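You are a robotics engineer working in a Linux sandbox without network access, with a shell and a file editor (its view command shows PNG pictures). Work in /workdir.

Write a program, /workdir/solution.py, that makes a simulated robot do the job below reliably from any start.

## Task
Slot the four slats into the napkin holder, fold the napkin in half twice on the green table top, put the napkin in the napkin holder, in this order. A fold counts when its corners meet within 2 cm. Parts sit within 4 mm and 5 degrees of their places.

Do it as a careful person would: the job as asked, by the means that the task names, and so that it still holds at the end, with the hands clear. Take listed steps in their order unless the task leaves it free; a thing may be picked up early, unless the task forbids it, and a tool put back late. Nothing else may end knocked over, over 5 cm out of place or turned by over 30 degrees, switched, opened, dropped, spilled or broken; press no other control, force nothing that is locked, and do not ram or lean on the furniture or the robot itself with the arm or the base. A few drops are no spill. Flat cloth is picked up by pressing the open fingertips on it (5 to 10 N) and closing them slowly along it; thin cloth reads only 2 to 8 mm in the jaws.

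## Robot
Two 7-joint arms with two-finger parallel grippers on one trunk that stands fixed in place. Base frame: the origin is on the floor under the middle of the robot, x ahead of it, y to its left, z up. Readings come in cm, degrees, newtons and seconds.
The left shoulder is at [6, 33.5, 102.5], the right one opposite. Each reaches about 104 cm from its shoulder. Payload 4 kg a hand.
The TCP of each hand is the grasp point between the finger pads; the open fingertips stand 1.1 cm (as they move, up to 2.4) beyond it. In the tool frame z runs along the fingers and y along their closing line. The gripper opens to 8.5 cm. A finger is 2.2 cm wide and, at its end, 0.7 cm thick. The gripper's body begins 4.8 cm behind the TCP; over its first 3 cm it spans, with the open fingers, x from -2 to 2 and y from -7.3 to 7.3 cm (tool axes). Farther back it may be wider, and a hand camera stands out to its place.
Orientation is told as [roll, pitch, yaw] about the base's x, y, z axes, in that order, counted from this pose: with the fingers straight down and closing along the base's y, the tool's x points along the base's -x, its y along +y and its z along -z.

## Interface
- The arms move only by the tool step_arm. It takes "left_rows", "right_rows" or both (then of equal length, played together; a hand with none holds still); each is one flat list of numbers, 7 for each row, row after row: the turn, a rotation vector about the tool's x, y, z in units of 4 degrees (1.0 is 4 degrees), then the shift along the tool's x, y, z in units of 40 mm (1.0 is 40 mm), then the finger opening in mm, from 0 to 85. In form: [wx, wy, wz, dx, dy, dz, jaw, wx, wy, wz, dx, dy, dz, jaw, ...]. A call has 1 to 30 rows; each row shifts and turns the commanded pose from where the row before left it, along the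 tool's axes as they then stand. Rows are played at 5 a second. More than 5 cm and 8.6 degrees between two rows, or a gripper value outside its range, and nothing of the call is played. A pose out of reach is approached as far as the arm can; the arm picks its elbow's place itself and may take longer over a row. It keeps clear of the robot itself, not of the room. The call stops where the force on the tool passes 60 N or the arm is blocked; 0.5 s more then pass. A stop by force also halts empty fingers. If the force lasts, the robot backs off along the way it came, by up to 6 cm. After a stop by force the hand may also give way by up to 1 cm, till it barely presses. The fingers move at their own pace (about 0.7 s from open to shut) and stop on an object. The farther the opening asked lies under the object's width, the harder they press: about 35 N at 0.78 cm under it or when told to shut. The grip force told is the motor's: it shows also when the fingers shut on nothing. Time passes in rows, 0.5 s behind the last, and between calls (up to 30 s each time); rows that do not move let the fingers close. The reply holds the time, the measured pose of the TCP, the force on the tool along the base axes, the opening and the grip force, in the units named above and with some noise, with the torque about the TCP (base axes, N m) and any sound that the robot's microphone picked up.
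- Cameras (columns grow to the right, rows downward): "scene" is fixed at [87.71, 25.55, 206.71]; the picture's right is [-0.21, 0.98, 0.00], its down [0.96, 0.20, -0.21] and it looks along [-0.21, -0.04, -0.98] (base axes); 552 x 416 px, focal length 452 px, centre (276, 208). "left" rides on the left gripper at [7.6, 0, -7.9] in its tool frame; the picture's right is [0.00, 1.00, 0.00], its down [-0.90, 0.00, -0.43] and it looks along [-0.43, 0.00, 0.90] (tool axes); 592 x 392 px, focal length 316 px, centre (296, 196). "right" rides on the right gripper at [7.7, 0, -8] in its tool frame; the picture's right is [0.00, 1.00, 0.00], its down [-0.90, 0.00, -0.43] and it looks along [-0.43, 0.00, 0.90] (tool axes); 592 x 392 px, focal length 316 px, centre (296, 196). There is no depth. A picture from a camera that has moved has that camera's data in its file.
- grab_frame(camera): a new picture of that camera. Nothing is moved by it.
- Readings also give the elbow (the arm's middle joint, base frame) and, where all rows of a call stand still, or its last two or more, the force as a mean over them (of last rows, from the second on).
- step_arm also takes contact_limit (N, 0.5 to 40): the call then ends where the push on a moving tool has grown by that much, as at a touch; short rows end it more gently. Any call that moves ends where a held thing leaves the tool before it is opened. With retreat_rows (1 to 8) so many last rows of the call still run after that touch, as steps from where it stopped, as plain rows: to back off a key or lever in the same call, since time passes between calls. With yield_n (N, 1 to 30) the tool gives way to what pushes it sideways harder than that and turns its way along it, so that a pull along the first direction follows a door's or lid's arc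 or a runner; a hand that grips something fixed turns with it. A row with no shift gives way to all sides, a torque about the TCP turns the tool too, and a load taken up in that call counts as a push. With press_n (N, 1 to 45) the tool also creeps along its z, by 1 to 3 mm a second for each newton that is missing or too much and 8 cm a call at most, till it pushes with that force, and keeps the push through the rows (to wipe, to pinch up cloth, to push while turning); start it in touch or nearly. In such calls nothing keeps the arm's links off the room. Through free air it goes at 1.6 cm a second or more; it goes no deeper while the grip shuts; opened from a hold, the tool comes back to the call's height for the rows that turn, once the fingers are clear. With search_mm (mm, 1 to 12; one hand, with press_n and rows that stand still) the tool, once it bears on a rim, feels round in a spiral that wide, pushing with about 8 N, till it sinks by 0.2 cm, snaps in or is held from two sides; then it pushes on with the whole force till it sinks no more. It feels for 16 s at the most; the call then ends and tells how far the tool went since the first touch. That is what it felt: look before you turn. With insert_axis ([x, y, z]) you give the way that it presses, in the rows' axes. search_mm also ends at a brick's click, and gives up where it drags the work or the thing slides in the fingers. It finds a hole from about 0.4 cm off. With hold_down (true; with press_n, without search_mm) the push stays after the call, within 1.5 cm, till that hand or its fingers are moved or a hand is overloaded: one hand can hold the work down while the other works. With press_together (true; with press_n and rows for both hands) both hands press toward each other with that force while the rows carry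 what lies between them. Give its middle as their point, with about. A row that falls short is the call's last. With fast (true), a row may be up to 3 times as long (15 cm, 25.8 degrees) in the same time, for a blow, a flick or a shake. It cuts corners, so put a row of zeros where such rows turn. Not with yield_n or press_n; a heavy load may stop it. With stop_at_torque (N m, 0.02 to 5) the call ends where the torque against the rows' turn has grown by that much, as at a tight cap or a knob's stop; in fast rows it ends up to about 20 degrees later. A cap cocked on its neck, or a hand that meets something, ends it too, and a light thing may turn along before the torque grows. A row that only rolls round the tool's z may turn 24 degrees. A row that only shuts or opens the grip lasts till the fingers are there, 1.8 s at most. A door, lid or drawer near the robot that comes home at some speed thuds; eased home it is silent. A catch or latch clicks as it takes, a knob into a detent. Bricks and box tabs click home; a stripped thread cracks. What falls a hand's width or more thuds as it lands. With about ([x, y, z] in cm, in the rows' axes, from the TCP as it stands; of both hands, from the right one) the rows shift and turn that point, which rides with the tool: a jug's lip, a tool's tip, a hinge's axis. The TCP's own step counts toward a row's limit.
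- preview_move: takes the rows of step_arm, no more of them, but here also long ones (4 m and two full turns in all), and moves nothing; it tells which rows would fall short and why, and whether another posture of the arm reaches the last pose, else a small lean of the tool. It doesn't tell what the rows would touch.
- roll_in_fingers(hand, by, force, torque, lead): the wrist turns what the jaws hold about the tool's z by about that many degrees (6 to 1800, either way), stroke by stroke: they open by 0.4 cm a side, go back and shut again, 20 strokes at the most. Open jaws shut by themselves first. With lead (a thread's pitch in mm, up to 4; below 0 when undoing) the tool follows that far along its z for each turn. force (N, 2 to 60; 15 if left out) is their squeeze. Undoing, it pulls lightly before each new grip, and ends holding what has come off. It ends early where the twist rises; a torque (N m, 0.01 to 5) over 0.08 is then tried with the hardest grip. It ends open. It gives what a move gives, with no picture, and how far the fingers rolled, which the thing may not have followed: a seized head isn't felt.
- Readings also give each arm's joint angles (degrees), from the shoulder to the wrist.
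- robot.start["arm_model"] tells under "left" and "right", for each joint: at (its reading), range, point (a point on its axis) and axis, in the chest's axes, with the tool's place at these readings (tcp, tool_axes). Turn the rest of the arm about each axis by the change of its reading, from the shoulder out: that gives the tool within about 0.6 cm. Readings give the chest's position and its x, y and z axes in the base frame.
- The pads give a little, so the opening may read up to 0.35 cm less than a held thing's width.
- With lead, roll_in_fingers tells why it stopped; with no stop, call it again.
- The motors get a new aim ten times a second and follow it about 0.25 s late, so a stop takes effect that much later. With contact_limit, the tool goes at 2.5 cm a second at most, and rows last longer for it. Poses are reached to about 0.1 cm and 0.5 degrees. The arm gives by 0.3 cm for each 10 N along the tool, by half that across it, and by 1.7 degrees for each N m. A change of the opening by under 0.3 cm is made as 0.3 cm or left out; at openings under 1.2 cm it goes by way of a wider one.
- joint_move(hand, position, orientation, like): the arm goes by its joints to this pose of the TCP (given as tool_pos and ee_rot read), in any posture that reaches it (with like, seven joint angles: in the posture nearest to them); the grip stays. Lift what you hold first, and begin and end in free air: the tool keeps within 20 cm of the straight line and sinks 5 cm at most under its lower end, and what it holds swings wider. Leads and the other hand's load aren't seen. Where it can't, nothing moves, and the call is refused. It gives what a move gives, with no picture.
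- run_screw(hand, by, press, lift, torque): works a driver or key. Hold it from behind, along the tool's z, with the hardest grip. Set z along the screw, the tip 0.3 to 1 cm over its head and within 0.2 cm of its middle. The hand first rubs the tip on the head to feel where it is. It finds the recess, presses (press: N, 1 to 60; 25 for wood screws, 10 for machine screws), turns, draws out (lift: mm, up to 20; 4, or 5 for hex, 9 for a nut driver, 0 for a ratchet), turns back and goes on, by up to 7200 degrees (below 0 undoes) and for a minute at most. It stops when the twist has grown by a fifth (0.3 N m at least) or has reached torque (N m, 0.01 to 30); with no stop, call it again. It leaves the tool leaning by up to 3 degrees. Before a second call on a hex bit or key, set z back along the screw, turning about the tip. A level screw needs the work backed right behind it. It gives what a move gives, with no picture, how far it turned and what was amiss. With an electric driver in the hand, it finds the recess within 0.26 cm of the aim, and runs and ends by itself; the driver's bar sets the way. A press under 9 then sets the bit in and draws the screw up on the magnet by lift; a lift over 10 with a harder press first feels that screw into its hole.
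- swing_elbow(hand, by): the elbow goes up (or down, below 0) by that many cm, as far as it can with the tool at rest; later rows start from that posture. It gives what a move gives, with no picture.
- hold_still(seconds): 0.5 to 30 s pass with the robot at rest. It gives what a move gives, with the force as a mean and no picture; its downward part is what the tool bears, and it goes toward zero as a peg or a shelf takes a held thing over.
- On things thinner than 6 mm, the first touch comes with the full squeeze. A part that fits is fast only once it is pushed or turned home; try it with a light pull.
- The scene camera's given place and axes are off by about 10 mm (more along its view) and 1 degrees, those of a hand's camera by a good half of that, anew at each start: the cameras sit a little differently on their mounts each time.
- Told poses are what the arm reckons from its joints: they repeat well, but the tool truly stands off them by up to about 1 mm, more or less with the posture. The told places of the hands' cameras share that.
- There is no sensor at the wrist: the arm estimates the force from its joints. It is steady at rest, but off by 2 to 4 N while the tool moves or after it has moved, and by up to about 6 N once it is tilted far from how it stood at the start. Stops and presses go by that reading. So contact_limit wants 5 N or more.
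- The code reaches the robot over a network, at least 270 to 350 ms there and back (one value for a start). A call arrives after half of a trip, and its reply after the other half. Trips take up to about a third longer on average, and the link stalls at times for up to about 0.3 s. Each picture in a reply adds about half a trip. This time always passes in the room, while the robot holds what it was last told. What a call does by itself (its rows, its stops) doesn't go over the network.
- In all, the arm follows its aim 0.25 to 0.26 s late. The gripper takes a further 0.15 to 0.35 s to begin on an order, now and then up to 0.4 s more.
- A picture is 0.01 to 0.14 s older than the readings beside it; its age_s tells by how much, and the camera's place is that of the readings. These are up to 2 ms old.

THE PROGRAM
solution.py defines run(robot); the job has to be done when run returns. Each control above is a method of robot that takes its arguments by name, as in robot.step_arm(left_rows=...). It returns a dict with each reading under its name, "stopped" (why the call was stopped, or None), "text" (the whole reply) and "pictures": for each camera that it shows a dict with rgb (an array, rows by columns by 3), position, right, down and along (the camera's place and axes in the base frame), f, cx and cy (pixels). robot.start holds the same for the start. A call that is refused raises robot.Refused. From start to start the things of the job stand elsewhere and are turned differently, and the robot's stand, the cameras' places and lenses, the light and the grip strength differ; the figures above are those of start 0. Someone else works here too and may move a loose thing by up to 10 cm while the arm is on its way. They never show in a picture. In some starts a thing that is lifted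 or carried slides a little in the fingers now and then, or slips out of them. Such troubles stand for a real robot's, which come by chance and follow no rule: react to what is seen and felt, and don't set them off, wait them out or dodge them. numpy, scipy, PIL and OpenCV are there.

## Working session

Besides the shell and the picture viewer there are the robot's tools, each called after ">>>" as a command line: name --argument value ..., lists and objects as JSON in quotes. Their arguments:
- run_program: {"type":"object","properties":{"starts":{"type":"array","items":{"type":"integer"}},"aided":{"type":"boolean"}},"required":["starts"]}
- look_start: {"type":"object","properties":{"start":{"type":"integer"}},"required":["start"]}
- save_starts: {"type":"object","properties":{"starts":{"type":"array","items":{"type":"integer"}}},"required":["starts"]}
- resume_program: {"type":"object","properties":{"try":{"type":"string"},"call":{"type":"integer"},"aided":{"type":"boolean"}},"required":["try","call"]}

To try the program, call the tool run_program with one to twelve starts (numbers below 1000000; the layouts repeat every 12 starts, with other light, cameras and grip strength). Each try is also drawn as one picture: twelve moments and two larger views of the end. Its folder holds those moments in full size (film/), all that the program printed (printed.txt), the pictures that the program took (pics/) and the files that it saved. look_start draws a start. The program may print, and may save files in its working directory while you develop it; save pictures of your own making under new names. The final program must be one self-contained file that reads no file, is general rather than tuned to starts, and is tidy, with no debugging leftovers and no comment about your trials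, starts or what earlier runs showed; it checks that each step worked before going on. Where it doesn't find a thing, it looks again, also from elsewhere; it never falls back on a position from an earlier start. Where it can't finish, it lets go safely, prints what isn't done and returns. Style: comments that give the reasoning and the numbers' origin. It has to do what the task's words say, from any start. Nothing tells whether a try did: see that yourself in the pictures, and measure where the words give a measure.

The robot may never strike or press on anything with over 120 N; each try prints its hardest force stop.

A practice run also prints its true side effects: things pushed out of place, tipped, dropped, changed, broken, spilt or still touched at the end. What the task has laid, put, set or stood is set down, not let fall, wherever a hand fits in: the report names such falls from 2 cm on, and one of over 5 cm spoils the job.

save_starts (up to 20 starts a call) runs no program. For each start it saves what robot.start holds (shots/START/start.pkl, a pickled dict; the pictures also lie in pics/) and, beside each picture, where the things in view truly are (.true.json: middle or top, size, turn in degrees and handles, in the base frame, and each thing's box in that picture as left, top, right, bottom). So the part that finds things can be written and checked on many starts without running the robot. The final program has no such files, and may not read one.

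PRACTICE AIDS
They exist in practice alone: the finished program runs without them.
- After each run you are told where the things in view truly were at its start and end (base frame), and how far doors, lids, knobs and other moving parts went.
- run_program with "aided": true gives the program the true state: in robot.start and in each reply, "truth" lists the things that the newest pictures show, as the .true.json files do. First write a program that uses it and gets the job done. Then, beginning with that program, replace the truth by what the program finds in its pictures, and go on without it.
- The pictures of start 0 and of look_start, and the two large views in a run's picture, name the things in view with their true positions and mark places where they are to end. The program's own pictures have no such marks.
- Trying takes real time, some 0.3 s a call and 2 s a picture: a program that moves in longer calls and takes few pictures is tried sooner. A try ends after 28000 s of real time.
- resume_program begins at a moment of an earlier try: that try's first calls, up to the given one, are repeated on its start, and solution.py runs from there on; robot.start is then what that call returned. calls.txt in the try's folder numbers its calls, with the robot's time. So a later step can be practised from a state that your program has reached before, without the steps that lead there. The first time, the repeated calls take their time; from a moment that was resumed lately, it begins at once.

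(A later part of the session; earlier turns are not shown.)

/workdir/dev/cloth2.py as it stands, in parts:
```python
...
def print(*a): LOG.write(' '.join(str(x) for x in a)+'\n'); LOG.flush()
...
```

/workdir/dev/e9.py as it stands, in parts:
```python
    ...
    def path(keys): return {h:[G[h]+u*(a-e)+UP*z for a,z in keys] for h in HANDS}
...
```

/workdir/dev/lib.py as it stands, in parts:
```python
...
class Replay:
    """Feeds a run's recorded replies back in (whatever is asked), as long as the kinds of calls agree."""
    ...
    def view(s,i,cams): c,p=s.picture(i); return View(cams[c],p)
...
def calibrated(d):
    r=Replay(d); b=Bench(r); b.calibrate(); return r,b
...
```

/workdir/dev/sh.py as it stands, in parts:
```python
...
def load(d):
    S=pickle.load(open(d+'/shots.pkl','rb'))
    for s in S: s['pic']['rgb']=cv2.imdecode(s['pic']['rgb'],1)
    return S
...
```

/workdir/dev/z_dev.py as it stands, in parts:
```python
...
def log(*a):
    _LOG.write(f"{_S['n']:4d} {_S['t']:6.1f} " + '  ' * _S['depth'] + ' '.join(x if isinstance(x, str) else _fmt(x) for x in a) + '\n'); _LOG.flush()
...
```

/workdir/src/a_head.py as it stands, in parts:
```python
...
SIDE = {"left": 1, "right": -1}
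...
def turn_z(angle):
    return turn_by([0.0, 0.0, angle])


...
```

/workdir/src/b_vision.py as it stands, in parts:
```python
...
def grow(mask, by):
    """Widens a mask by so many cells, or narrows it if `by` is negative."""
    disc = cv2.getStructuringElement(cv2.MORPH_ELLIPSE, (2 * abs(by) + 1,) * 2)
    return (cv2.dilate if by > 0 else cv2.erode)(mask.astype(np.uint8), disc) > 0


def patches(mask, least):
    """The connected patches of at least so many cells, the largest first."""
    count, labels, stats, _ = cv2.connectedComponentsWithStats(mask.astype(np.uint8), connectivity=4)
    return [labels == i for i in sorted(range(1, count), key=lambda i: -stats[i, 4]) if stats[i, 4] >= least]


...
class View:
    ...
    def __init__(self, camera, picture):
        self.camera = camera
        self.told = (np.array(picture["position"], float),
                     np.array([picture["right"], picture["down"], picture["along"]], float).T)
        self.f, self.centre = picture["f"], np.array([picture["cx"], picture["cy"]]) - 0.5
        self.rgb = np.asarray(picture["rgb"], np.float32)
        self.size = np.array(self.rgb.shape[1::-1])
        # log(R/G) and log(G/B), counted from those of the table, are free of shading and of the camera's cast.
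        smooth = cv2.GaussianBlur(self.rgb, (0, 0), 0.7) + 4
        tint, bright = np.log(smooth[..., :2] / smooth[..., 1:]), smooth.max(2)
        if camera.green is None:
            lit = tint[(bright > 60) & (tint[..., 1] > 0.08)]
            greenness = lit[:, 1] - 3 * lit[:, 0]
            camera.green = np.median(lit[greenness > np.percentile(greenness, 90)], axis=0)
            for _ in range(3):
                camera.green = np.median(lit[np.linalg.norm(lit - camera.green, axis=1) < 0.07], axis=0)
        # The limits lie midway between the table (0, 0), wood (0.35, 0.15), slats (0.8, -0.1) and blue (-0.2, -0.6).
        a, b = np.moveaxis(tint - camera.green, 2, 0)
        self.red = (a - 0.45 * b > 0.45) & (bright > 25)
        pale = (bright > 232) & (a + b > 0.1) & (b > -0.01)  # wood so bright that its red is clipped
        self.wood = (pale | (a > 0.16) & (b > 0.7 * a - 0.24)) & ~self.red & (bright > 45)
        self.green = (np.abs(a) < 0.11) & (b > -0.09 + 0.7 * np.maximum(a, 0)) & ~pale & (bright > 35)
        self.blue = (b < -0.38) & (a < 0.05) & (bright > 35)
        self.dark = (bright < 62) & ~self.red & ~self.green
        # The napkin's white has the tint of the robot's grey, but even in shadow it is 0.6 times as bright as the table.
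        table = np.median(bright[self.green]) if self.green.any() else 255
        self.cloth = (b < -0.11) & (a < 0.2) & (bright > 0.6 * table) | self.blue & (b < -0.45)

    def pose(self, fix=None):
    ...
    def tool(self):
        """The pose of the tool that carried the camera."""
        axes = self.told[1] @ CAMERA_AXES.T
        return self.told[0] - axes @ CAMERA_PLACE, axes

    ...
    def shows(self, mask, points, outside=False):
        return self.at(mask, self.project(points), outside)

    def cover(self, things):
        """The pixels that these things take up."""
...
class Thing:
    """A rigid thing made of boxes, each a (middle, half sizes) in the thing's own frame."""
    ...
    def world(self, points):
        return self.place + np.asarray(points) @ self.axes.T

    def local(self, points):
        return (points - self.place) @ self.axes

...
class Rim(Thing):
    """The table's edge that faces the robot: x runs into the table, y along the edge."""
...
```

View /workdir/z.png

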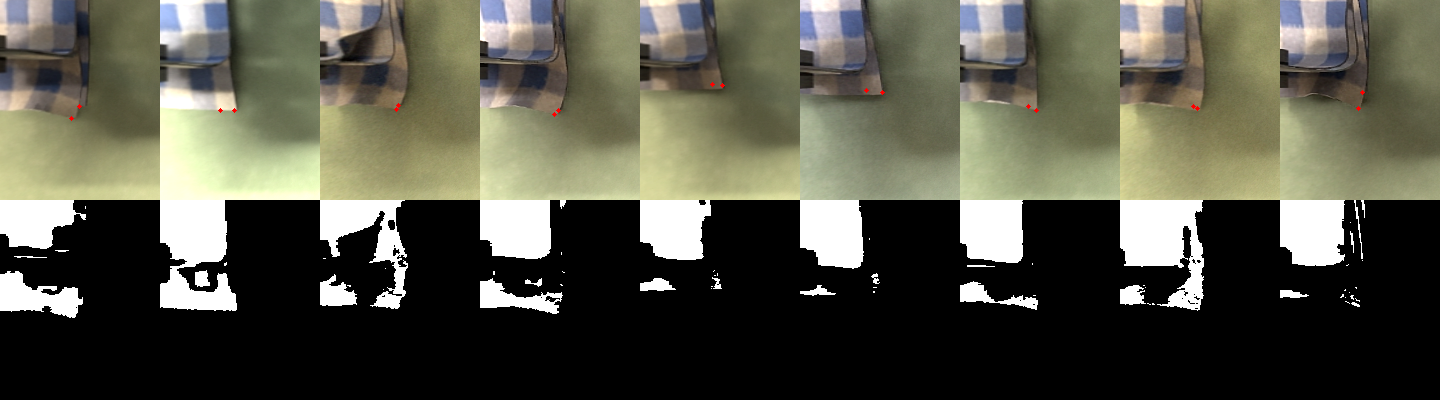

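```bash
cd /workdir; python - <<'E'
s=open('src/b_vision.py').read()
s=s.replace('''        self.cloth = (b < -0.11) & (a < 0.2) & (bright > 0.6 * table) | self.blue & (b < -0.45)
''','''        self.lit = bright > 0.6 * table
        self.cloth = (b < -0.11) & (a < 0.2) & self.lit | self.blue & (b < -0.45)
''')
s=s.rstrip('\n')+'''


def cloth_corner(view, rim, expected, outward):
    """The corner of the cloth on the table that points `outward` (signs along x and y), within 4 cm of where it is
    expected, or None. Close under the hand the cloth is too dim for its tint to tell, so all counts as cloth that is
    not table, lit wood or the shut fingers."""
    fingers = Thing(*view.tool(), [([0, 0, 0], [1.3, 1.5, 2.5]), ([0, 0, -3.6], [1.5, 4, 2])])
    x, y = np.mgrid[-4:4:0.1, -4:4:0.1]
    cells = expected * [1, 1, 0] + np.dstack([x, y, 0.1 + 0 * x])
    cloth = view.shows(~view.green & ~(view.wood & view.lit) & ~view.cover([fingers]), rim.world(cells))
    found = patches(grow(grow(cloth & (cells[..., 0] > 0.7), -3), 5) & cloth, 150)
    if not found:
        return None
    # Where two layers lie a little apart, the two directions find one corner each.
    cells = cells[found[0]]
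    corner = np.mean([cells[np.argmax(cells[:, :2] @ (outward * w))] for w in np.array([(1, 0.45), (0.45, 1)])], axis=0)
    return corner * [1, 1, 0] if np.abs(corner - expected)[:2].max() < 3.6 else None
'''
open('src/b_vision.py','w').write(s)
E
cat > dev/tc.py <<'E'
import sys; sys.path.insert(0,'/workdir/dev')
from lib import *
import lib, os
lib.log=lambda *a:0
from multiprocessing import Pool
def cal(d):
    fn=f'/tmp/cal_{d}.pkl'; r=Replay(d)
    if os.path.exists(fn): cams=pickle.load(open(fn,'rb'))
    else: r,b=calibrated(d); cams=b.cameras; pickle.dump(cams,open(fn,'wb'))
    return r,cams
def one(d):
    r,cams=cal(d); L=open(f'/workdir/runs/{d}/log.txt').read().split('\n')
    m=re.search(r'lane \S+ (\[.*\]) (\S+)',[l for l in L if ' lane ' in l][0]); rim=Rim(json.loads(m[1]),turn_z(float(m[2])))
    out=d[:3]+'/'+d[-2:]; over=False; f=lambda a:'None' if a is None else '(%.1f,%.1f)'%tuple(a[:2])
    for k,l in enumerate(L):
        if '> fold_over' in l: over=True
        m=re.search(r' corner (\w+) (\[.*?\]) (\[.*?\]|False)',l)
        if not m or len(out)>150: continue
        v=r.view(int(l.split()[0]),cams); o=np.array([1 if over else -1,SIDE[m[1]]])
        c=cloth_corner(v,rim,rim.local(np.array(json.loads(m[2]))),o)
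        out+=' '+m[1][0]+f(None if c is None else rim.world(c)-json.loads(m[3]))
        if over and m[1]=='left':
            pics=[l for l in L[k+3:] if ' pic left' in l][:1]
            if pics:
                N=np.array(json.loads(re.search(r'N(\[\[.*?\]\])',pics[0])[1])); N0=np.array(json.loads(re.search(r'N(\[\[.*?\]\])',L[k-1])[1]))
                c2=cloth_corner(r.view(int(pics[0].split()[0]),cams),rim,c,o); out+=' [2nd '+f(None if c2 is None else c2-c)+f((N-N0)[[0,3]].mean(0))+']'
    return out
if __name__=='__main__':
  with Pool(2) as p: print('\n'.join(p.map(one,[os.path.basename(d) for d in sorted(glob.glob('/workdir/runs/'+sys.argv[1]))])))
E
python dev/tc.py '02[34578]*'
```

```text
023/14 l(0.0,-0.1) r(-0.3,-0.1) l(0.0,0.1) r(-0.2,0.2)
023/15 l(0.0,-0.0) r(-0.2,-0.2) l(0.5,0.5) r(-0.1,0.1)
023/16 lNone r(0.0,0.0) l(-1.0,-0.6) rNone
023/17 lNone rNone lNone r(-0.5,1.0)
023/20 l(-0.0,0.0) r(0.0,-0.0) l(0.2,0.1) r(-0.0,-0.0)
024/12 l(0.1,0.0) r(0.0,0.0) l(0.0,-0.0) r(0.0,0.0)
024/13 l(0.0,-0.0) r(-0.0,-0.0) l(-0.1,-0.0) r(-0.3,0.2)
024/19 l(0.1,0.1) r(-0.0,0.0) l(0.0,-0.0) r(-0.0,0.0)
024/21 l(-0.1,0.0) r(-0.1,-0.1) l(-0.0,0.1) r(-0.0,-0.0)
025/12 l(0.0,0.1) r(-0.1,0.1) l(0.0,0.0) r(-0.0,-0.0)
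025/13 l(0.0,-0.0) r(-0.0,-0.0) l(-0.0,-0.0) r(-0.1,0.0)
025/19 l(0.0,0.0) r(0.0,0.0) l(-0.1,0.1) r(-0.2,0.1)
025/21 l(0.1,0.0) r(0.0,-0.3) l(0.0,0.0) r(-0.1,0.2)
027/12 l(0.1,0.1) r(0.0,0.0) l(0.1,-0.0) [2nd (0.5,0.0)(0.5,-0.1)] r(-0.0,-0.0)
027/13 l(0.0,0.0) r(0.0,-0.0) l(-0.0,-0.0) [2nd (0.4,-0.2)(0.4,-0.2)] r(-0.0,0.0)
027/19 l(0.1,0.3) r(0.0,-0.0) l(0.1,-0.1) [2nd (-0.2,-0.1)(0.3,-0.0)] r(0.0,-0.0)
027/21 l(0.0,0.2) r(-0.1,-0.1) l(-0.0,-0.0) [2nd (0.2,-0.2)(0.5,0.0)] r(-0.0,0.0)
028/12 l(0.1,0.0) r(-0.0,0.0) l(-0.0,-0.0) [2nd (-0.6,0.1)(-0.6,0.1)] r(0.0,-0.0)
028/13 l(0.0,-0.0) r(0.0,-0.0) l(-0.0,0.0) r(0.0,-0.0)
028/14 l(-0.0,0.1) r(-0.1,0.0) l(0.0,-0.0) [2nd (-0.8,-0.4)(-0.3,0.1)] r(0.0,0.0)
028/16 l(0.0,-0.0) r(0.0,0.0) l(-0.0,-0.0) [2nd (-0.1,-0.8)(0.4,-0.1)] r(0.0,-0.0)
028/19 l(0.1,0.3) r(0.0,0.0) l(0.0,-0.0) [2nd (0.3,-0.0)(0.3,-0.1)] r(0.0,-0.0)
028/21 l(0.1,0.1) r(-0.1,-0.1) l(0.0,-0.0) [2nd (-0.3,-0.2)(0.2,0.0)] r(0.0,-0.0)
```

```bash
cd /workdir; wc -l src/*.py dev/*.py dev/*.sh; cat src/a_head.py
```

```text
   198 src/a_head.py
   412 src/b_vision.py
   141 src/c_bench.py
   371 src/d_slats.py
   279 src/e_napkin.py
    11 src/y_run.py
    33 dev/base0.py
    85 dev/base1.py
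    33 dev/c3.py
    50 dev/c4.py
    26 dev/cl.py
    24 dev/cloth1.py
    32 dev/cloth2.py
    23 dev/cs.py
    23 dev/dbg.py
    13 dev/drop.py
    24 dev/dry.py
    58 dev/e10.py
    72 dev/e11.py
   103 dev/e12.py
    94 dev/e13.py
    32 dev/e14.py
   115 dev/e15.py
    76 dev/e16.py
    62 dev/e9.py
   236 dev/e_old.py
    15 dev/f2.py
    18 dev/fd.py
    15 dev/fo.py
    18 dev/hem.py
    25 dev/kin.py
    42 dev/lib.py
   148 dev/m1.py
    19 dev/mm.py
    34 dev/mock.py
    14 dev/mont.py
    15 dev/pk.py
    20 dev/reach.py
    23 dev/sh.py
    10 dev/sum2.py
    21 dev/t1.py
    29 dev/tc.py
    16 dev/tr.py
   215 dev/v1.py
     2 dev/var.py
    78 dev/z_dev.py
     6 dev/build.sh
     3 dev/ev.sh
     3 dev/lg.sh
     1 dev/sum.sh
  3416 total
"""Slot four slats into the napkin holder, fold the napkin twice, lay it in the holder."""
import itertools
import math
import re

import cv2
import numpy as np
from scipy.spatial.transform import Rotation

HANDS = ("left", "right")
OTHER = {"left": "right", "right": "left"}
SIDE = {"left": 1, "right": -1}
UP = np.array([0.0, 0.0, 1.0])


class Mishap(Exception):
    """A step did not work; the program looks again and goes on from what it sees."""


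class GiveUp(Exception):
    """The job cannot be finished."""


# ---------------------------------------------------------------- geometry

def unit(azimuth):
    a = math.radians(azimuth)
    return np.array([math.cos(a), math.sin(a), 0.0])


def azimuth_of(v):
    return math.degrees(math.atan2(v[1], v[0]))


def wrap(angle, period=360.0):
    return (angle + period / 2) % period - period / 2


def apart(a, b):
    """Distance seen from above."""
    return np.linalg.norm((np.asarray(a) - b)[..., :2], axis=-1)


def turn_by(rotvec):
    return cv2.Rodrigues(np.radians(np.array(rotvec, float)))[0]


def turn_z(angle):
    return turn_by([0.0, 0.0, angle])


def join_axes(heading, lean_x=0.0, lean_y=0.0):
    """Tool axes with x towards the heading and the fingers leaning from straight down towards (lean_x, lean_y)."""
    return turn_by([lean_y, -lean_x, 0.0]) @ turn_z(heading) @ np.diag([1.0, -1.0, -1.0])


def split_axes(axes):
    """The inverse of join_axes."""
    d = axes[:, 2]
    lean = d[:2] / max(np.hypot(*d[:2]), 1e-9) * math.degrees(math.acos(np.clip(-d[2], -1, 1)))
    return np.r_[azimuth_of((turn_by([lean[1], -lean[0], 0]).T @ axes)[:, 0]), lean]


def tip_reach(opening):
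    """How far the fingertips stand beyond the TCP: they swing on 5.75 cm links, from 1.1 (open) to 2.4 (shut)."""
    return math.sqrt(5.75 ** 2 - (opening / 2 - 0.55) ** 2) - 3.3


def gripper_points(opening):
    """Points on the outside of fingers, body and camera, in the tool's frame, for judging clearance."""
    y, tip = opening / 2, tip_reach(opening)
    profile = [(1.1, y, tip), (1.1, y + 0.75, tip), (1.1, y + 0.75, tip - 1.2), (1.1, y + 1.35, tip - 1.9),
               (1.35, y + 1.35, tip - 3.3), (1.35, y + 3.1, tip - 4.7), (2.0, 7.0, -6.0), (3.8, 4.0, -7.8)]
    rim = np.vstack([np.linspace(a, b, 4) for a, b in zip(profile, profile[1:])])
    camera = np.mgrid[6:9.1:1.5, -4.5:4.6:1.5, -6.5:-6].reshape(3, -1).T
    return np.vstack([rim * [x, side, 1] for x in (-1, 0, 1) for side in (-1, 1)] + [camera])


# ---------------------------------------------------------------- arms

class Arms:
    """Turns tool poses (place, axes[, opening in cm]) into rows, and tells which poses are in reach."""
    UPPER_ARM, FOREARM, HAND = 42.08, 31.43, 30.95  # lengths between the joints of the arm model

    def __init__(self, robot):
        self.robot = robot
        self.reading = robot.start
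        chest = np.array(robot.start["chest position"], float)
        self.shoulder = {h: chest + [6.0, SIDE[h] * 33.5, 0.0] for h in HANDS}
        self.jaw = {h: float(np.clip(robot.start[h + "_width"], 0, 8.5)) for h in HANDS}

    def pose(self, hand):
        turn = Rotation.from_euler("xyz", self.reading[hand + "_ee_rot"], degrees=True).as_matrix()
        return np.array(self.reading[hand + "_tool_pos"], float), turn @ np.diag([-1.0, 1.0, -1.0])

    def width(self, hand):
        return self.reading[hand + "_width"]

    def holds(self, hand):
        """Whether the shut fingers have something rigid between them."""
        return self.jaw[hand] == 0 and self.width(hand) > 0.45

    def posture(self, hand, place, axes):
        """Shoulder-to-wrist distance, the three wrist angles and the arm's azimuth, with the elbow up."""
        d = axes[:, 2]
        span = place - self.HAND * d - self.shoulder[hand]
        stretch = np.linalg.norm(span)
        cosine = (stretch ** 2 + self.FOREARM ** 2 - self.UPPER_ARM ** 2) / (2 * stretch * self.FOREARM)
        slope = math.asin(span[2] / stretch) - math.acos(max(-1.0, min(1.0, cosine)))
        azimuth = azimuth_of(span)
        forearm = unit(azimuth) * math.cos(slope) + UP * math.sin(slope)
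        under = unit(azimuth) * math.sin(slope) - UP * math.cos(slope)
        bend = math.degrees(math.acos(max(-1.0, min(1.0, forearm @ d))))
        twist = math.degrees(math.atan2(unit(azimuth + 90) @ d, under @ d))
        roll = math.degrees(math.atan2(forearm @ axes[:, 1], forearm @ axes[:, 0]))
        return stretch, bend, twist, roll, azimuth

    def margin(self, hand, place, axes, *_):
        """Room left to the nearest limit, roughly in cm; a nearly straight wrist counts as one, as it is singular."""
        stretch, bend, twist, roll, _ = self.posture(hand, place, axes)
        return min(73.4 - stretch, stretch - 26, (116 - bend) / 3, (bend - 18) / 3, (135 - abs(twist)) / 8,
                   (170 - abs(roll)) / 5)

    def angles(self, hand, place, axes):
        """Heading and lean, the heading unwound so that the last joint stays within its range on the way."""
        angles = split_axes(axes)
        *_, roll, azimuth = self.posture(hand, place, axes)
        angles[0] = azimuth + roll + wrap(angles[0] - azimuth - roll)
        return angles

    def between(self, hand, start, goal, share):
        a, b = self.angles(hand, *start[:2]), self.angles(hand, *goal[:2])
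        return start[0] + (goal[0] - start[0]) * share, join_axes(*(a + (b - a) * share))

    def rows(self, ways, step):
        """Rows of at most `step` cm and 8 degrees that take the hands through their poses together."""
        state = {h: (*self.pose(h), self.jaw[h]) for h in ways}
        rows = {h: [] for h in ways}
        for k in range(max(map(len, ways.values()))):
            goals = {h: (*way[min(k, len(way) - 1)], state[h][2])[:3] for h, way in ways.items()}
            count = 1
            for h, goal in goals.items():
                change = self.angles(h, *goal[:2]) - self.angles(h, *state[h][:2])
                count = max(count, math.ceil(np.linalg.norm(goal[0] - state[h][0]) / step - 0.02),
                            math.ceil((abs(change[0]) + np.hypot(*change[1:])) / 8 - 0.02))
            for h, goal in goals.items():
                poses = [self.between(h, state[h], goal, i / count) for i in range(count + 1)]
                for (place, axes), (next_place, next_axes) in zip(poses, poses[1:]):
                    turn = Rotation.from_matrix(axes.T @ next_axes).as_rotvec(degrees=True)
                    rows[h].append([*turn / 4, *(next_place - place) @ axes / 4, goal[2] * 10])
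            state = goals
        return rows

    def play(self, rows, **options):
        """Returns whether all rows were played to their end."""
        first = 0
        while first < len(next(iter(rows.values()))):
            part = {h: r[first:first + 30] for h, r in rows.items()}
            flat = {h + "_rows": [float(x) for row in r for x in row] for h, r in part.items()}
            self.reading = self.robot.step_arm(**flat, **options)
            self.jaw.update({h: r[-1][6] / 10 for h, r in part.items()})
            lost = re.search(r"row (\d+).*left the tool", self.reading["text"])
            if lost and all(r[int(lost[1]) - 1][6] > 0 for r in part.values()):
                first += int(lost[1])  # open fingers that only rested on the cloth have lost nothing
                continue
            if lost:
                self.settle(1.0)  # the fingers are still closing on nothing
            if self.reading["stopped"] or "out of reach" in self.reading["text"]:
                return False
            first += 30
        return True

    def follow(self, ways, step=4.0, **options):
        if min(self.margin(h, *pose) for h, way in ways.items() for pose in way) < -2:
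            raise Mishap("a pose lies out of reach")
        return self.play(self.rows(ways, step), **options)

    def move(self, hand, *way, step=4.0, **options):
        return self.follow({hand: way}, step, **options)

    def grip(self, hands, *openings, **options):
        return self.play({h: [[0.0] * 6 + [w * 10] for w in openings] for h in hands}, **options)

    def settle(self, seconds=0.5):
        self.reading = self.robot.hold_still(seconds=seconds)


    def reset_posture(self, hand):
        """Rows let the elbow drift, and can even take the wrist through its straight position. In free air, this puts
        the arm back into the posture that `margin` reckons with."""
        stretch, bend, twist, roll, azimuth = self.posture(hand, *self.pose(hand))
        joints = self.reading[hand + "_joint angles"]
        if joints[5] < 0:
            self.reading = self.robot.joint_move(
                hand=hand, position=self.reading[hand + "_tool_pos"], orientation=self.reading[hand + "_ee_rot"],
                like=[-azimuth, 25.0, 0.0, 90.0, 0.0, bend, -roll])
        elif abs(joints[4]) > 20:
            self.reading = self.robot.swing_elbow(hand=hand, by=15)
```

```bash
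cd /workdir; cat src/b_vision.py
```

```text
# ---------------------------------------------------------------- pictures

# The hand cameras' told place and axes (right, down, along) in the tool's frame.
CAMERA_PLACE = np.array([7.65, 0.0, -7.94])
CAMERA_AXES = np.array([[0, -0.9026, -0.4306], [1, 0, 0], [0, -0.4306, 0.9026]])
CUBE = np.array(list(itertools.product((-1.0, 1.0), repeat=3)))


def grow(mask, by):
    """Widens a mask by so many cells, or narrows it if `by` is negative."""
    disc = cv2.getStructuringElement(cv2.MORPH_ELLIPSE, (2 * abs(by) + 1,) * 2)
    return (cv2.dilate if by > 0 else cv2.erode)(mask.astype(np.uint8), disc) > 0


def patches(mask, least):
    """The connected patches of at least so many cells, the largest first."""
    count, labels, stats, _ = cv2.connectedComponentsWithStats(mask.astype(np.uint8), connectivity=4)
    return [labels == i for i in sorted(range(1, count), key=lambda i: -stats[i, 4]) if stats[i, 4] >= least]


def rectangle(points):
    """Middle, sides and turn (within 45 degrees) of the smallest rectangle round the points, seen from above."""
    middle, sides, turn = cv2.minAreaRect(points[:, :2].astype(np.float32))
    if round((turn - wrap(turn, 90)) / 90) % 2:
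        sides = sides[::-1]
    return np.r_[middle, points[0, 2]], np.array(sides), wrap(turn, 90)


class Camera:
    """What has been learnt of one camera: how it truly sits on its mount, and how it renders the table's green."""

    def __init__(self, off_cm, off_degrees):
        self.fix = np.zeros(6)
        self.spread = np.repeat([off_cm, off_degrees], 3)
        self.green = None


class View:
    """One picture, with its pixels sorted by colour."""

    def __init__(self, camera, picture):
        self.camera = camera
        self.told = (np.array(picture["position"], float),
                     np.array([picture["right"], picture["down"], picture["along"]], float).T)
        self.f, self.centre = picture["f"], np.array([picture["cx"], picture["cy"]]) - 0.5
        self.rgb = np.asarray(picture["rgb"], np.float32)
        self.size = np.array(self.rgb.shape[1::-1])
        # log(R/G) and log(G/B), counted from those of the table, are free of shading and of the camera's cast.
        smooth = cv2.GaussianBlur(self.rgb, (0, 0), 0.7) + 4
        tint, bright = np.log(smooth[..., :2] / smooth[..., 1:]), smooth.max(2)
        if camera.green is None:
            lit = tint[(bright > 60) & (tint[..., 1] > 0.08)]
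            greenness = lit[:, 1] - 3 * lit[:, 0]
            camera.green = np.median(lit[greenness > np.percentile(greenness, 90)], axis=0)
            for _ in range(3):
                camera.green = np.median(lit[np.linalg.norm(lit - camera.green, axis=1) < 0.07], axis=0)
        # The limits lie midway between the table (0, 0), wood (0.35, 0.15), slats (0.8, -0.1) and blue (-0.2, -0.6).
        a, b = np.moveaxis(tint - camera.green, 2, 0)
        self.red = (a - 0.45 * b > 0.45) & (bright > 25)
        pale = (bright > 232) & (a + b > 0.1) & (b > -0.01)  # wood so bright that its red is clipped
        self.wood = (pale | (a > 0.16) & (b > 0.7 * a - 0.24)) & ~self.red & (bright > 45)
        self.green = (np.abs(a) < 0.11) & (b > -0.09 + 0.7 * np.maximum(a, 0)) & ~pale & (bright > 35)
        self.blue = (b < -0.38) & (a < 0.05) & (bright > 35)
        self.dark = (bright < 62) & ~self.red & ~self.green
        # The napkin's white has the tint of the robot's grey, but even in shadow it is 0.6 times as bright as the table.
        table = np.median(bright[self.green]) if self.green.any() else 255
        self.lit = bright > 0.6 * table
        self.cloth = (b < -0.11) & (a < 0.2) & self.lit | self.blue & (b < -0.45)

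    def pose(self, fix=None):
        fix = self.camera.fix if fix is None else fix
        place, axes = self.told
        return place + axes @ fix[:3], axes @ turn_by(fix[3:])

    def tool(self):
        """The pose of the tool that carried the camera."""
        axes = self.told[1] @ CAMERA_AXES.T
        return self.told[0] - axes @ CAMERA_PLACE, axes

    def project(self, points, fix=None):
        place, axes = self.pose(fix)
        local = (points - place) @ axes
        return self.centre + self.f * local[..., :2] / np.maximum(local[..., 2:], 0.5)

    def on_level(self, pixels, z):
        """Where the rays of these pixels meet the height z."""
        place, axes = self.pose()
        pixels = np.asarray(pixels, float)
        rays = np.concatenate([(pixels - self.centre) / self.f, np.ones(pixels.shape[:-1] + (1,))], -1) @ axes.T
        return place + rays * (z - place[2]) / np.minimum(rays[..., 2:], -0.05)

    def at(self, mask, pixels, outside=False):
        cell = np.rint(pixels).astype(int)
        inside = ((cell >= 0) & (cell < self.size)).all(-1)
        cell = np.clip(cell, 0, self.size - 1)
        return np.where(inside, mask[cell[..., 1], cell[..., 0]], outside)

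    def shows(self, mask, points, outside=False):
        return self.at(mask, self.project(points), outside)

    def cover(self, things):
        """The pixels that these things take up."""
        mask = np.zeros(self.rgb.shape[:2], np.uint8)
        for thing in things:
            for middle, half in thing.boxes:
                corners = np.clip(self.project(thing.world(middle + CUBE * half)), -4000, 4000)
                cv2.fillConvexPoly(mask, cv2.convexHull(np.rint(corners * 8).astype(np.int32)), 1, shift=3)
        return mask > 0

    def table_top(self):
        """The pixels of the table and of what lies on it: the hull of the large green patches."""
        green = patches(grow(self.green, -2), 1200)
        mask = np.zeros(self.rgb.shape[:2], np.uint8)
        if green:
            cv2.fillConvexPoly(mask, cv2.convexHull(np.argwhere(np.any(green, axis=0))[:, ::-1].astype(np.int32)), 1)
        return mask > 0


class Thing:
    """A rigid thing made of boxes, each a (middle, half sizes) in the thing's own frame."""
    boxes = ()

    def __init__(self, place, axes, boxes=None):
        self.place, self.axes = np.array(place, float), axes
        self.boxes = self.boxes if boxes is None else np.array(boxes, float)
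        self.support = None  # set by fit: for each view, the share of the outline found where it should be

    def world(self, points):
        return self.place + np.asarray(points) @ self.axes.T

    def local(self, points):
        return (points - self.place) @ self.axes

    def moved(self, change):
        return type(self)(self.world(change[:3]), self.axes @ turn_by(change[3:6]), self.boxes)

    def distance(self, points):
        excess = np.abs(self.local(points)[..., None, :] - self.boxes[:, 0]) - self.boxes[:, 1]
        return (np.linalg.norm(np.maximum(excess, 0), axis=-1) + np.minimum(excess.max(-1), 0)).min(-1)

    def edges(self, eye):
        """(start, end, outward) of each edge between a face that the eye sees and one that it doesn't."""
        for middle, half in self.boxes:
            facing = np.array([eye - middle < -half, eye - middle > half])
            for (k, i, j), si, sj in itertools.product(((0, 1, 2), (1, 2, 0), (2, 0, 1)), (0, 1), (0, 1)):
                if facing[si, i] != facing[sj, j]:
                    out = np.zeros(3)
                    out[[i, j]] = 2 * si - 1, 2 * sj - 1
                    along = np.eye(3)[k] * (half[k] - 0.2)  # corners are blurred
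                    yield middle + out * half - along, middle + out * half + along, out

    def outline(self, view):
        """Points of the silhouette, their pixels and the outward normals there."""
        rows = []
        for start, end, out in self.edges(self.local(view.pose()[0])):
            length = np.linalg.norm(end - start)
            points = np.linspace(start, end, max(4, int(length / 0.4)))
            rows.append([points, points + 0.05 * (end - start) / length, points + 0.05 * out])
        points = np.concatenate(rows, axis=1)
        pixels, along, outward = view.project(self.world(points))
        normals = (along - pixels)[:, ::-1] * [1, -1]
        normals /= np.linalg.norm(normals, axis=1, keepdims=True) + 1e-9
        normals *= np.sign(((outward - pixels) * normals).sum(1))[:, None]
        keep = ((pixels > 5) & (pixels < view.size - 6)).all(1)
        if len(self.boxes) > 1:
            keep &= ~view.at(view.cover([self]), pixels + 2.5 * normals)
        return points[0, keep], pixels[keep], normals[keep]


class Slat(Thing):
    """Axes: along its length, through its faces, across its width. Sizes as measured in calibrated pictures."""
    boxes = np.array([([0, 0, 0], [9.65, 0.45, 2.0])])
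    body = np.mgrid[-9.4:9.5:0.94, -0.25:0.3:0.5, -1.8:1.9:0.9].reshape(3, -1).T
    weight, shading = 0.2, 1

    @staticmethod
    def colours(view):
        return view.red, ~view.red & ~view.dark

    def flipped(self, along, across):
        """The same slat with its axes named the other way round (signs of 1 or -1)."""
        return Slat(self.place, self.axes * [along, along * across, across])

    def lowest(self):
        return self.world(CUBE * self.boxes[0, 1])[:, 2].min()


class Holder(Thing):
    """Its origin is the middle of the base's top. Sizes as measured in calibrated pictures: a base of 24 x 24 x 1 cm,
    and posts 3.2 cm high, each a core with two outer cheeks and an inner pillar, between which the slots lie."""
    POST = 3.2
    SLOT_LINE, SLOT_END = 10.45, 9.75
    boxes = np.array([([0, 0, -0.5], [12, 12, 0.5])] + [
        ([sx * x, sy * y, 1.6], [a, b, 1.6]) for sx, sy in CUBE[::2, :2]
        for x, y, a, b in ((10.78, 10.78, 1.03, 1.03), (11.46, 9.4, 0.35, 0.35), (9.4, 11.46, 0.35, 0.35),
                           (9.45, 9.45, 0.4, 0.4))])
    weight, shading = 0.05, 1

    @staticmethod
    def colours(view):
        return view.wood | view.red, ~view.wood & ~view.red & ~view.dark

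    def slot(self, k):
        """A slat seated in side k."""
        return Slat(self.world(unit(90 * k) * self.SLOT_LINE + 2.0 * UP), self.axes @ turn_z(90 * k + 90))

    def filled(self, sides):
        """The holder with slats in these sides."""
        slats = [(self.local(self.slot(k).place), np.abs(turn_z(90 * k + 90) @ Slat.boxes[0, 1])) for k in sides]
        return Holder(self.place, self.axes, [*Holder.boxes, *slats])


class OpenFingers(Thing):
    """The straight edges of the two pads at full opening, in the tool's frame, short of their rounded corners.
    They move with the camera, so the arm's own errors don't enter and they weigh much more than the holder."""
    weight, shading = 2.0, 0

    @staticmethod
    def colours(view):
        return ~view.green & ~view.wood & ~view.red, view.green

    def edges(self, eye):
        for side in (1, -1):
            yield from np.array([([-1.02, 4.25, -1.2], [-1.02, 4.25, 0.4], [-1, -1, 0]),
                                 ([-0.55, 4.25, 0.91], [0.55, 4.25, 0.91], [0, -1, 1]),
                                 ([1.1, 4.94, 0.1], [1.1, 4.94, 0.55], [1, 1, 0]),
                                 ([1.0, 4.45, 0.79], [1.0, 4.8, 0.79], [1, 0, 1])]) * [1, side, 1]


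class Rim(Thing):
    """The table's edge that faces the robot: x runs into the table, y along the edge."""
    weight, shading = 0.05, 0

    @staticmethod
    def colours(view):
        return view.green, view.wood

    def edges(self, eye):
        yield np.array([[0, -40.0, 0], [0, 40, 0], [-1, 0, 0]])


def find_edges(view, thing, reach, hidden):
    """Looks along each normal of the outline, up to `reach` pixels, for the change from the thing's colour to the
    background's. Returns the points that have one, their normals, where it lies, and how many points were in view."""
    points, pixels, normals = thing.outline(view)
    if hidden is not None:
        clear = ~view.at(hidden, pixels - 3 * normals) & ~view.at(hidden, pixels + 3 * normals)
        points, pixels, normals = points[clear], pixels[clear], normals[clear]
    steps = np.arange(-reach - 3, reach + 3.5)
    inside, outside = (view.at(m, pixels[:, None] + steps[:, None] * normals[:, None]) for m in thing.colours(view))
    crossing = inside[:, 1:-5] & inside[:, 2:-4] & outside[:, 5:-1] & outside[:, 6:]
    found = crossing.any(1)
    offset = steps[3:-3][np.where(crossing, np.abs(steps[3:-3]), np.inf).argmin(1)][found]
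    pixels, normals = pixels[found], normals[found]
    # To a fraction of a pixel: add up how much of the inner colour the blurred pixels hold. For coloured things only
    # the hue counts, as their side faces and shadows change the brightness right at the edge.
    for _ in range(3 if found.any() else 0):
        line = pixels[:, None] + (offset[:, None] + np.arange(-3.5, 3.6, 0.5))[..., None] * normals[:, None]
        colour = cv2.remap(view.rgb, line.astype(np.float32), None, cv2.INTER_LINEAR, borderMode=cv2.BORDER_REPLICATE)
        inner, outer = colour[:, :3].mean(1), colour[:, -3:].mean(1)
        grey = (inner + outer) / (np.linalg.norm(inner + outer, axis=1, keepdims=True) + 1e-6)
        axis = inner - outer - thing.shading * grey * ((inner - outer) * grey).sum(1, keepdims=True)
        share = ((colour - outer[:, None]) * axis[:, None]).sum(2) / (((inner - outer) * axis).sum(1)[:, None] + 1e-6)
        offset = offset + np.clip(0.5 * share[:, 3:-3].sum(1) - 2.25, -1.5, 1.5)
    return points[found], normals, (pixels * normals).sum(1) + offset, len(points)


def fit(thing, views, freedom, reaches=(12, 8, 5, 3, 2, 2), cameras=(), known=(), hidden=None):
    """Moves the thing till its silhouette lies on the edges seen (robust least squares). `freedom` is how far off it
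    may be, in cm and degrees along and about its own axes. The mounts of `cameras` are fitted along with it, helped
    by `known`, pairs of a view and a thing whose place is certain."""
    spread = np.concatenate([freedom] + [camera.spread for camera in cameras])
    free = np.flatnonzero(spread)
    x = np.concatenate([np.zeros(6)] + [camera.fix for camera in cameras])
    sights = [(view, None) for view in views] + list(known)

    def misfit(x):
        moved, fixes = thing.moved(x), dict(zip(cameras, x[6:].reshape(-1, 6)))
        return [(view.project((other or moved).world(points), fixes.get(view.camera)) * normals).sum(1) - edge
                for (view, other), (points, normals, edge, _) in zip(sights, matches)]

    for reach in reaches:
        matches = [find_edges(view, other or thing.moved(x), reach, hidden) for view, other in sights]
        trust = np.concatenate([np.full(len(m[0]), (other or thing).weight) for m, (_, other) in zip(matches, sights)])
        for _ in range(2):
            error = np.concatenate(misfit(x))
            slope = np.array([np.concatenate(misfit(x + 0.01 * np.eye(len(x))[i])) - error for i in free]).T / 0.01
            weight = trust / (1 + (error / (0.3 * reach)) ** 2)
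            x[free] -= np.linalg.solve(slope.T @ (slope * weight[:, None]) + np.diag(spread[free] ** -2.0),
                                       slope.T @ (weight * error) + x[free] / spread[free] ** 2)
        for camera, fix in zip(cameras, x[6:].reshape(-1, 6)):
            camera.fix = fix.copy()
    fitted = thing.moved(x)
    fitted.support = np.array([(np.abs(e) < 1.5).sum() / max(m[3], 20) for e, m in zip(misfit(x), matches)])
    return fitted


def find_holder(view, level, level_doubt=0.0, last=None):
    """The holder, as the square of wood on the table, or None. `level` is the height of its base's top, if doubtful
    to be corrected from its size in the picture; its sides keep the numbers that they had in `last`."""
    eye = view.pose()[0]
    span = view.f / (eye[2] - level)  # pixels to a cm
    wood = (view.wood | view.red) & view.table_top()
    for patch in patches(grow(grow(grow(wood, int(0.8 * span)), -int(0.8 * span) - int(2.5 * span)), int(2.5 * span)), 200 * span ** 2):
        middle, sides, turn = rectangle(view.on_level(np.argwhere(patch)[:, ::-1], level))
        if level_doubt:
            middle = eye + (middle - eye) * np.clip(24.3 / sides.mean(), 0.7, 1.4)
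        if last:
            turn += 90 * round((azimuth_of(last.axes[:, 0]) - turn) / 90)
        holder = fit(Holder(middle, turn_z(turn), last and last.boxes), [view], [2, 2, level_doubt, 0, 0, 5],
                     (20, 12, 8, 5, 3, 2, 2))
        if holder.support[0] > 0.5:
            return holder
    return None


def filled_share(slat, views):
    """How much of the slat's body falls on red, or where the fingers or the picture's border hide it."""
    return np.mean([view.shows(view.red | view.dark, slat.world(Slat.body), True) for view in views])


def find_slats(views, spot, level, seated):
    """The loose slats round a spot, however they lie. Space is carved down to what is red in all views; slats are
    the straight bars in it, and the roll of each is that which fits the edges best."""
    cells = spot * [1, 1, 0] + np.mgrid[-17:17:0.4, -17:17:0.4, level + 0.4:level + 10:0.4].reshape(3, -1).T
    for view in views:
        cells = cells[view.shows(view.red | view.dark, cells, True)]
    cells = cells[np.sum([view.shows(view.red, cells) for view in views], axis=0) >= len(views) - 1]
    for slat in seated:
        cells = cells[slat.distance(cells) > 0.8]
    chance, slats = np.random.default_rng(0), []
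    for _ in range(7):
        if len(cells) < 200:
            break
        best = 0, None, None
        for a, b in chance.choice(cells, (600, 2)):
            if np.linalg.norm(a - b) > 9:
                along = (b - a) / np.linalg.norm(b - a)
                where = (cells - a) @ along
                near = ((cells - a) ** 2).sum(1) - where ** 2 < 0.7 ** 2
                count = np.minimum(np.unique(np.floor(where[near]), return_counts=True)[1], 12).sum()
                best = max(best, (count, a, along), key=lambda entry: entry[0])
        if best[0] < 100:
            break
        _, middle, along = best
        for _ in range(4):
            where = (cells - middle) @ along
            bar = ((cells - middle) ** 2).sum(1) - where ** 2 < 2.3 ** 2
            middle = cells[bar].mean(0)
            along = np.linalg.eigh(np.cov(cells[bar].T))[1][:, 2]
        middle = middle + along * np.percentile((cells[bar] - middle) @ along, [1, 99]).mean()
        level_side = unit(azimuth_of(along) + 90)
        upright, tries = np.c_[along, level_side, np.cross(along, level_side)], []
        for roll in np.arange(0, 180, 22.5):
            slat = Slat(middle, upright @ turn_by([roll, 0, 0]))
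            slat.place[2] += max(0.0, level - slat.lowest())
            tries.append(fit(slat, views, [1.5, 1, 1, 15, 5, 5], (14, 9, 5, 3, 2)))
        slat = max(tries, key=lambda s: s.support.mean() + filled_share(s, views))
        # The roll is what the pictures tell least well, and a slat cannot rest a few degrees off its edge or face.
        roll = wrap(math.degrees(math.atan2(*slat.axes[2, 1:])), 90)
        if abs(roll) < 14:
            slat = fit(slat.moved([0, 0, 0, -roll, 0, 0]), views, [1, 1, 1, 0, 2, 2], (5, 3, 2))
        if slat.support.mean() > 0.3 and filled_share(slat, views) > 0.8 and slat.lowest() > level - 0.6 and all(
                (other.distance(slat.world(Slat.body)) < 0).mean() < 0.1 for other in slats + seated):
            slats.append(slat)
            bar = slat.distance(cells) < 1.2
        cells = cells[~bar]
    # In a row of slats, the images of different ones can add up to a ghost above them, which has no red of its own.
    low = [slat for slat in slats if slat.lowest() < level + 1.5]
    return [slat for slat in slats if slat in low or max(
        view.shows(view.red & ~grow(view.cover(low + seated), 2), slat.world(Slat.body)).mean() for view in views) > 0.15]



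class Outline:
    """The napkin as it lies, in the rim's frame. Its corners run near left, near right, far right, far left."""

    def __init__(self, points):
        self.middle, self.sides, self.turn = rectangle(points)
        self.corners = np.array([points[np.argmax(points @ unit(self.turn + a))] for a in (135, -135, -45, 45)])
        self.fullness = cv2.contourArea(points[:, :2].astype(np.float32)) / self.sides.prod()


def cloth_points(view, rim, height=0.0):
    """The border of the napkin's pixels, cast on the table, or None if there are none."""
    span = view.f / (view.pose()[0][2] - rim.place[2])  # pixels to a cm
    blue = grow(grow(view.blue, -1), 1)
    # No part of the check lies more than 2.5 cm from a blue square.
    mask = grow(grow(grow(view.cloth, 1), -3), 2) & (cv2.distanceTransform((~blue).astype(np.uint8), cv2.DIST_L2, 5) < 2.8 * span)
    patch = max(patches(mask, 12 * span ** 2), key=lambda p: (p & blue).sum(), default=None)
    if patch is None:
        return None
    border = max(cv2.findContours(patch.astype(np.uint8), cv2.RETR_EXTERNAL, cv2.CHAIN_APPROX_NONE)[0], key=len)[:, 0]
    return rim.local(view.on_level(border, rim.place[2] + height)) * [1, 1, 0]


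def cloth_corner(view, rim, expected, outward):
    """The corner of the cloth on the table that points `outward` (signs along x and y), within 4 cm of where it is
    expected, or None. Close under the hand the cloth is too dim for its tint to tell, so all counts as cloth that is
    not table, lit wood or the shut fingers."""
    fingers = Thing(*view.tool(), [([0, 0, 0], [1.3, 1.5, 2.5]), ([0, 0, -3.6], [1.5, 4, 2])])
    x, y = np.mgrid[-4:4:0.1, -4:4:0.1]
    cells = expected * [1, 1, 0] + np.dstack([x, y, 0.1 + 0 * x])
    cloth = view.shows(~view.green & ~(view.wood & view.lit) & ~view.cover([fingers]), rim.world(cells))
    found = patches(grow(grow(cloth & (cells[..., 0] > 0.7), -3), 5) & cloth, 150)
    if not found:
        return None
    # Where two layers lie a little apart, the two directions find one corner each.
    cells = cells[found[0]]
    corner = np.mean([cells[np.argmax(cells[:, :2] @ (outward * w))] for w in np.array([(1, 0.45), (0.45, 1)])], axis=0)
    return corner * [1, 1, 0] if np.abs(corner - expected)[:2].max() < 3.6 else None
```

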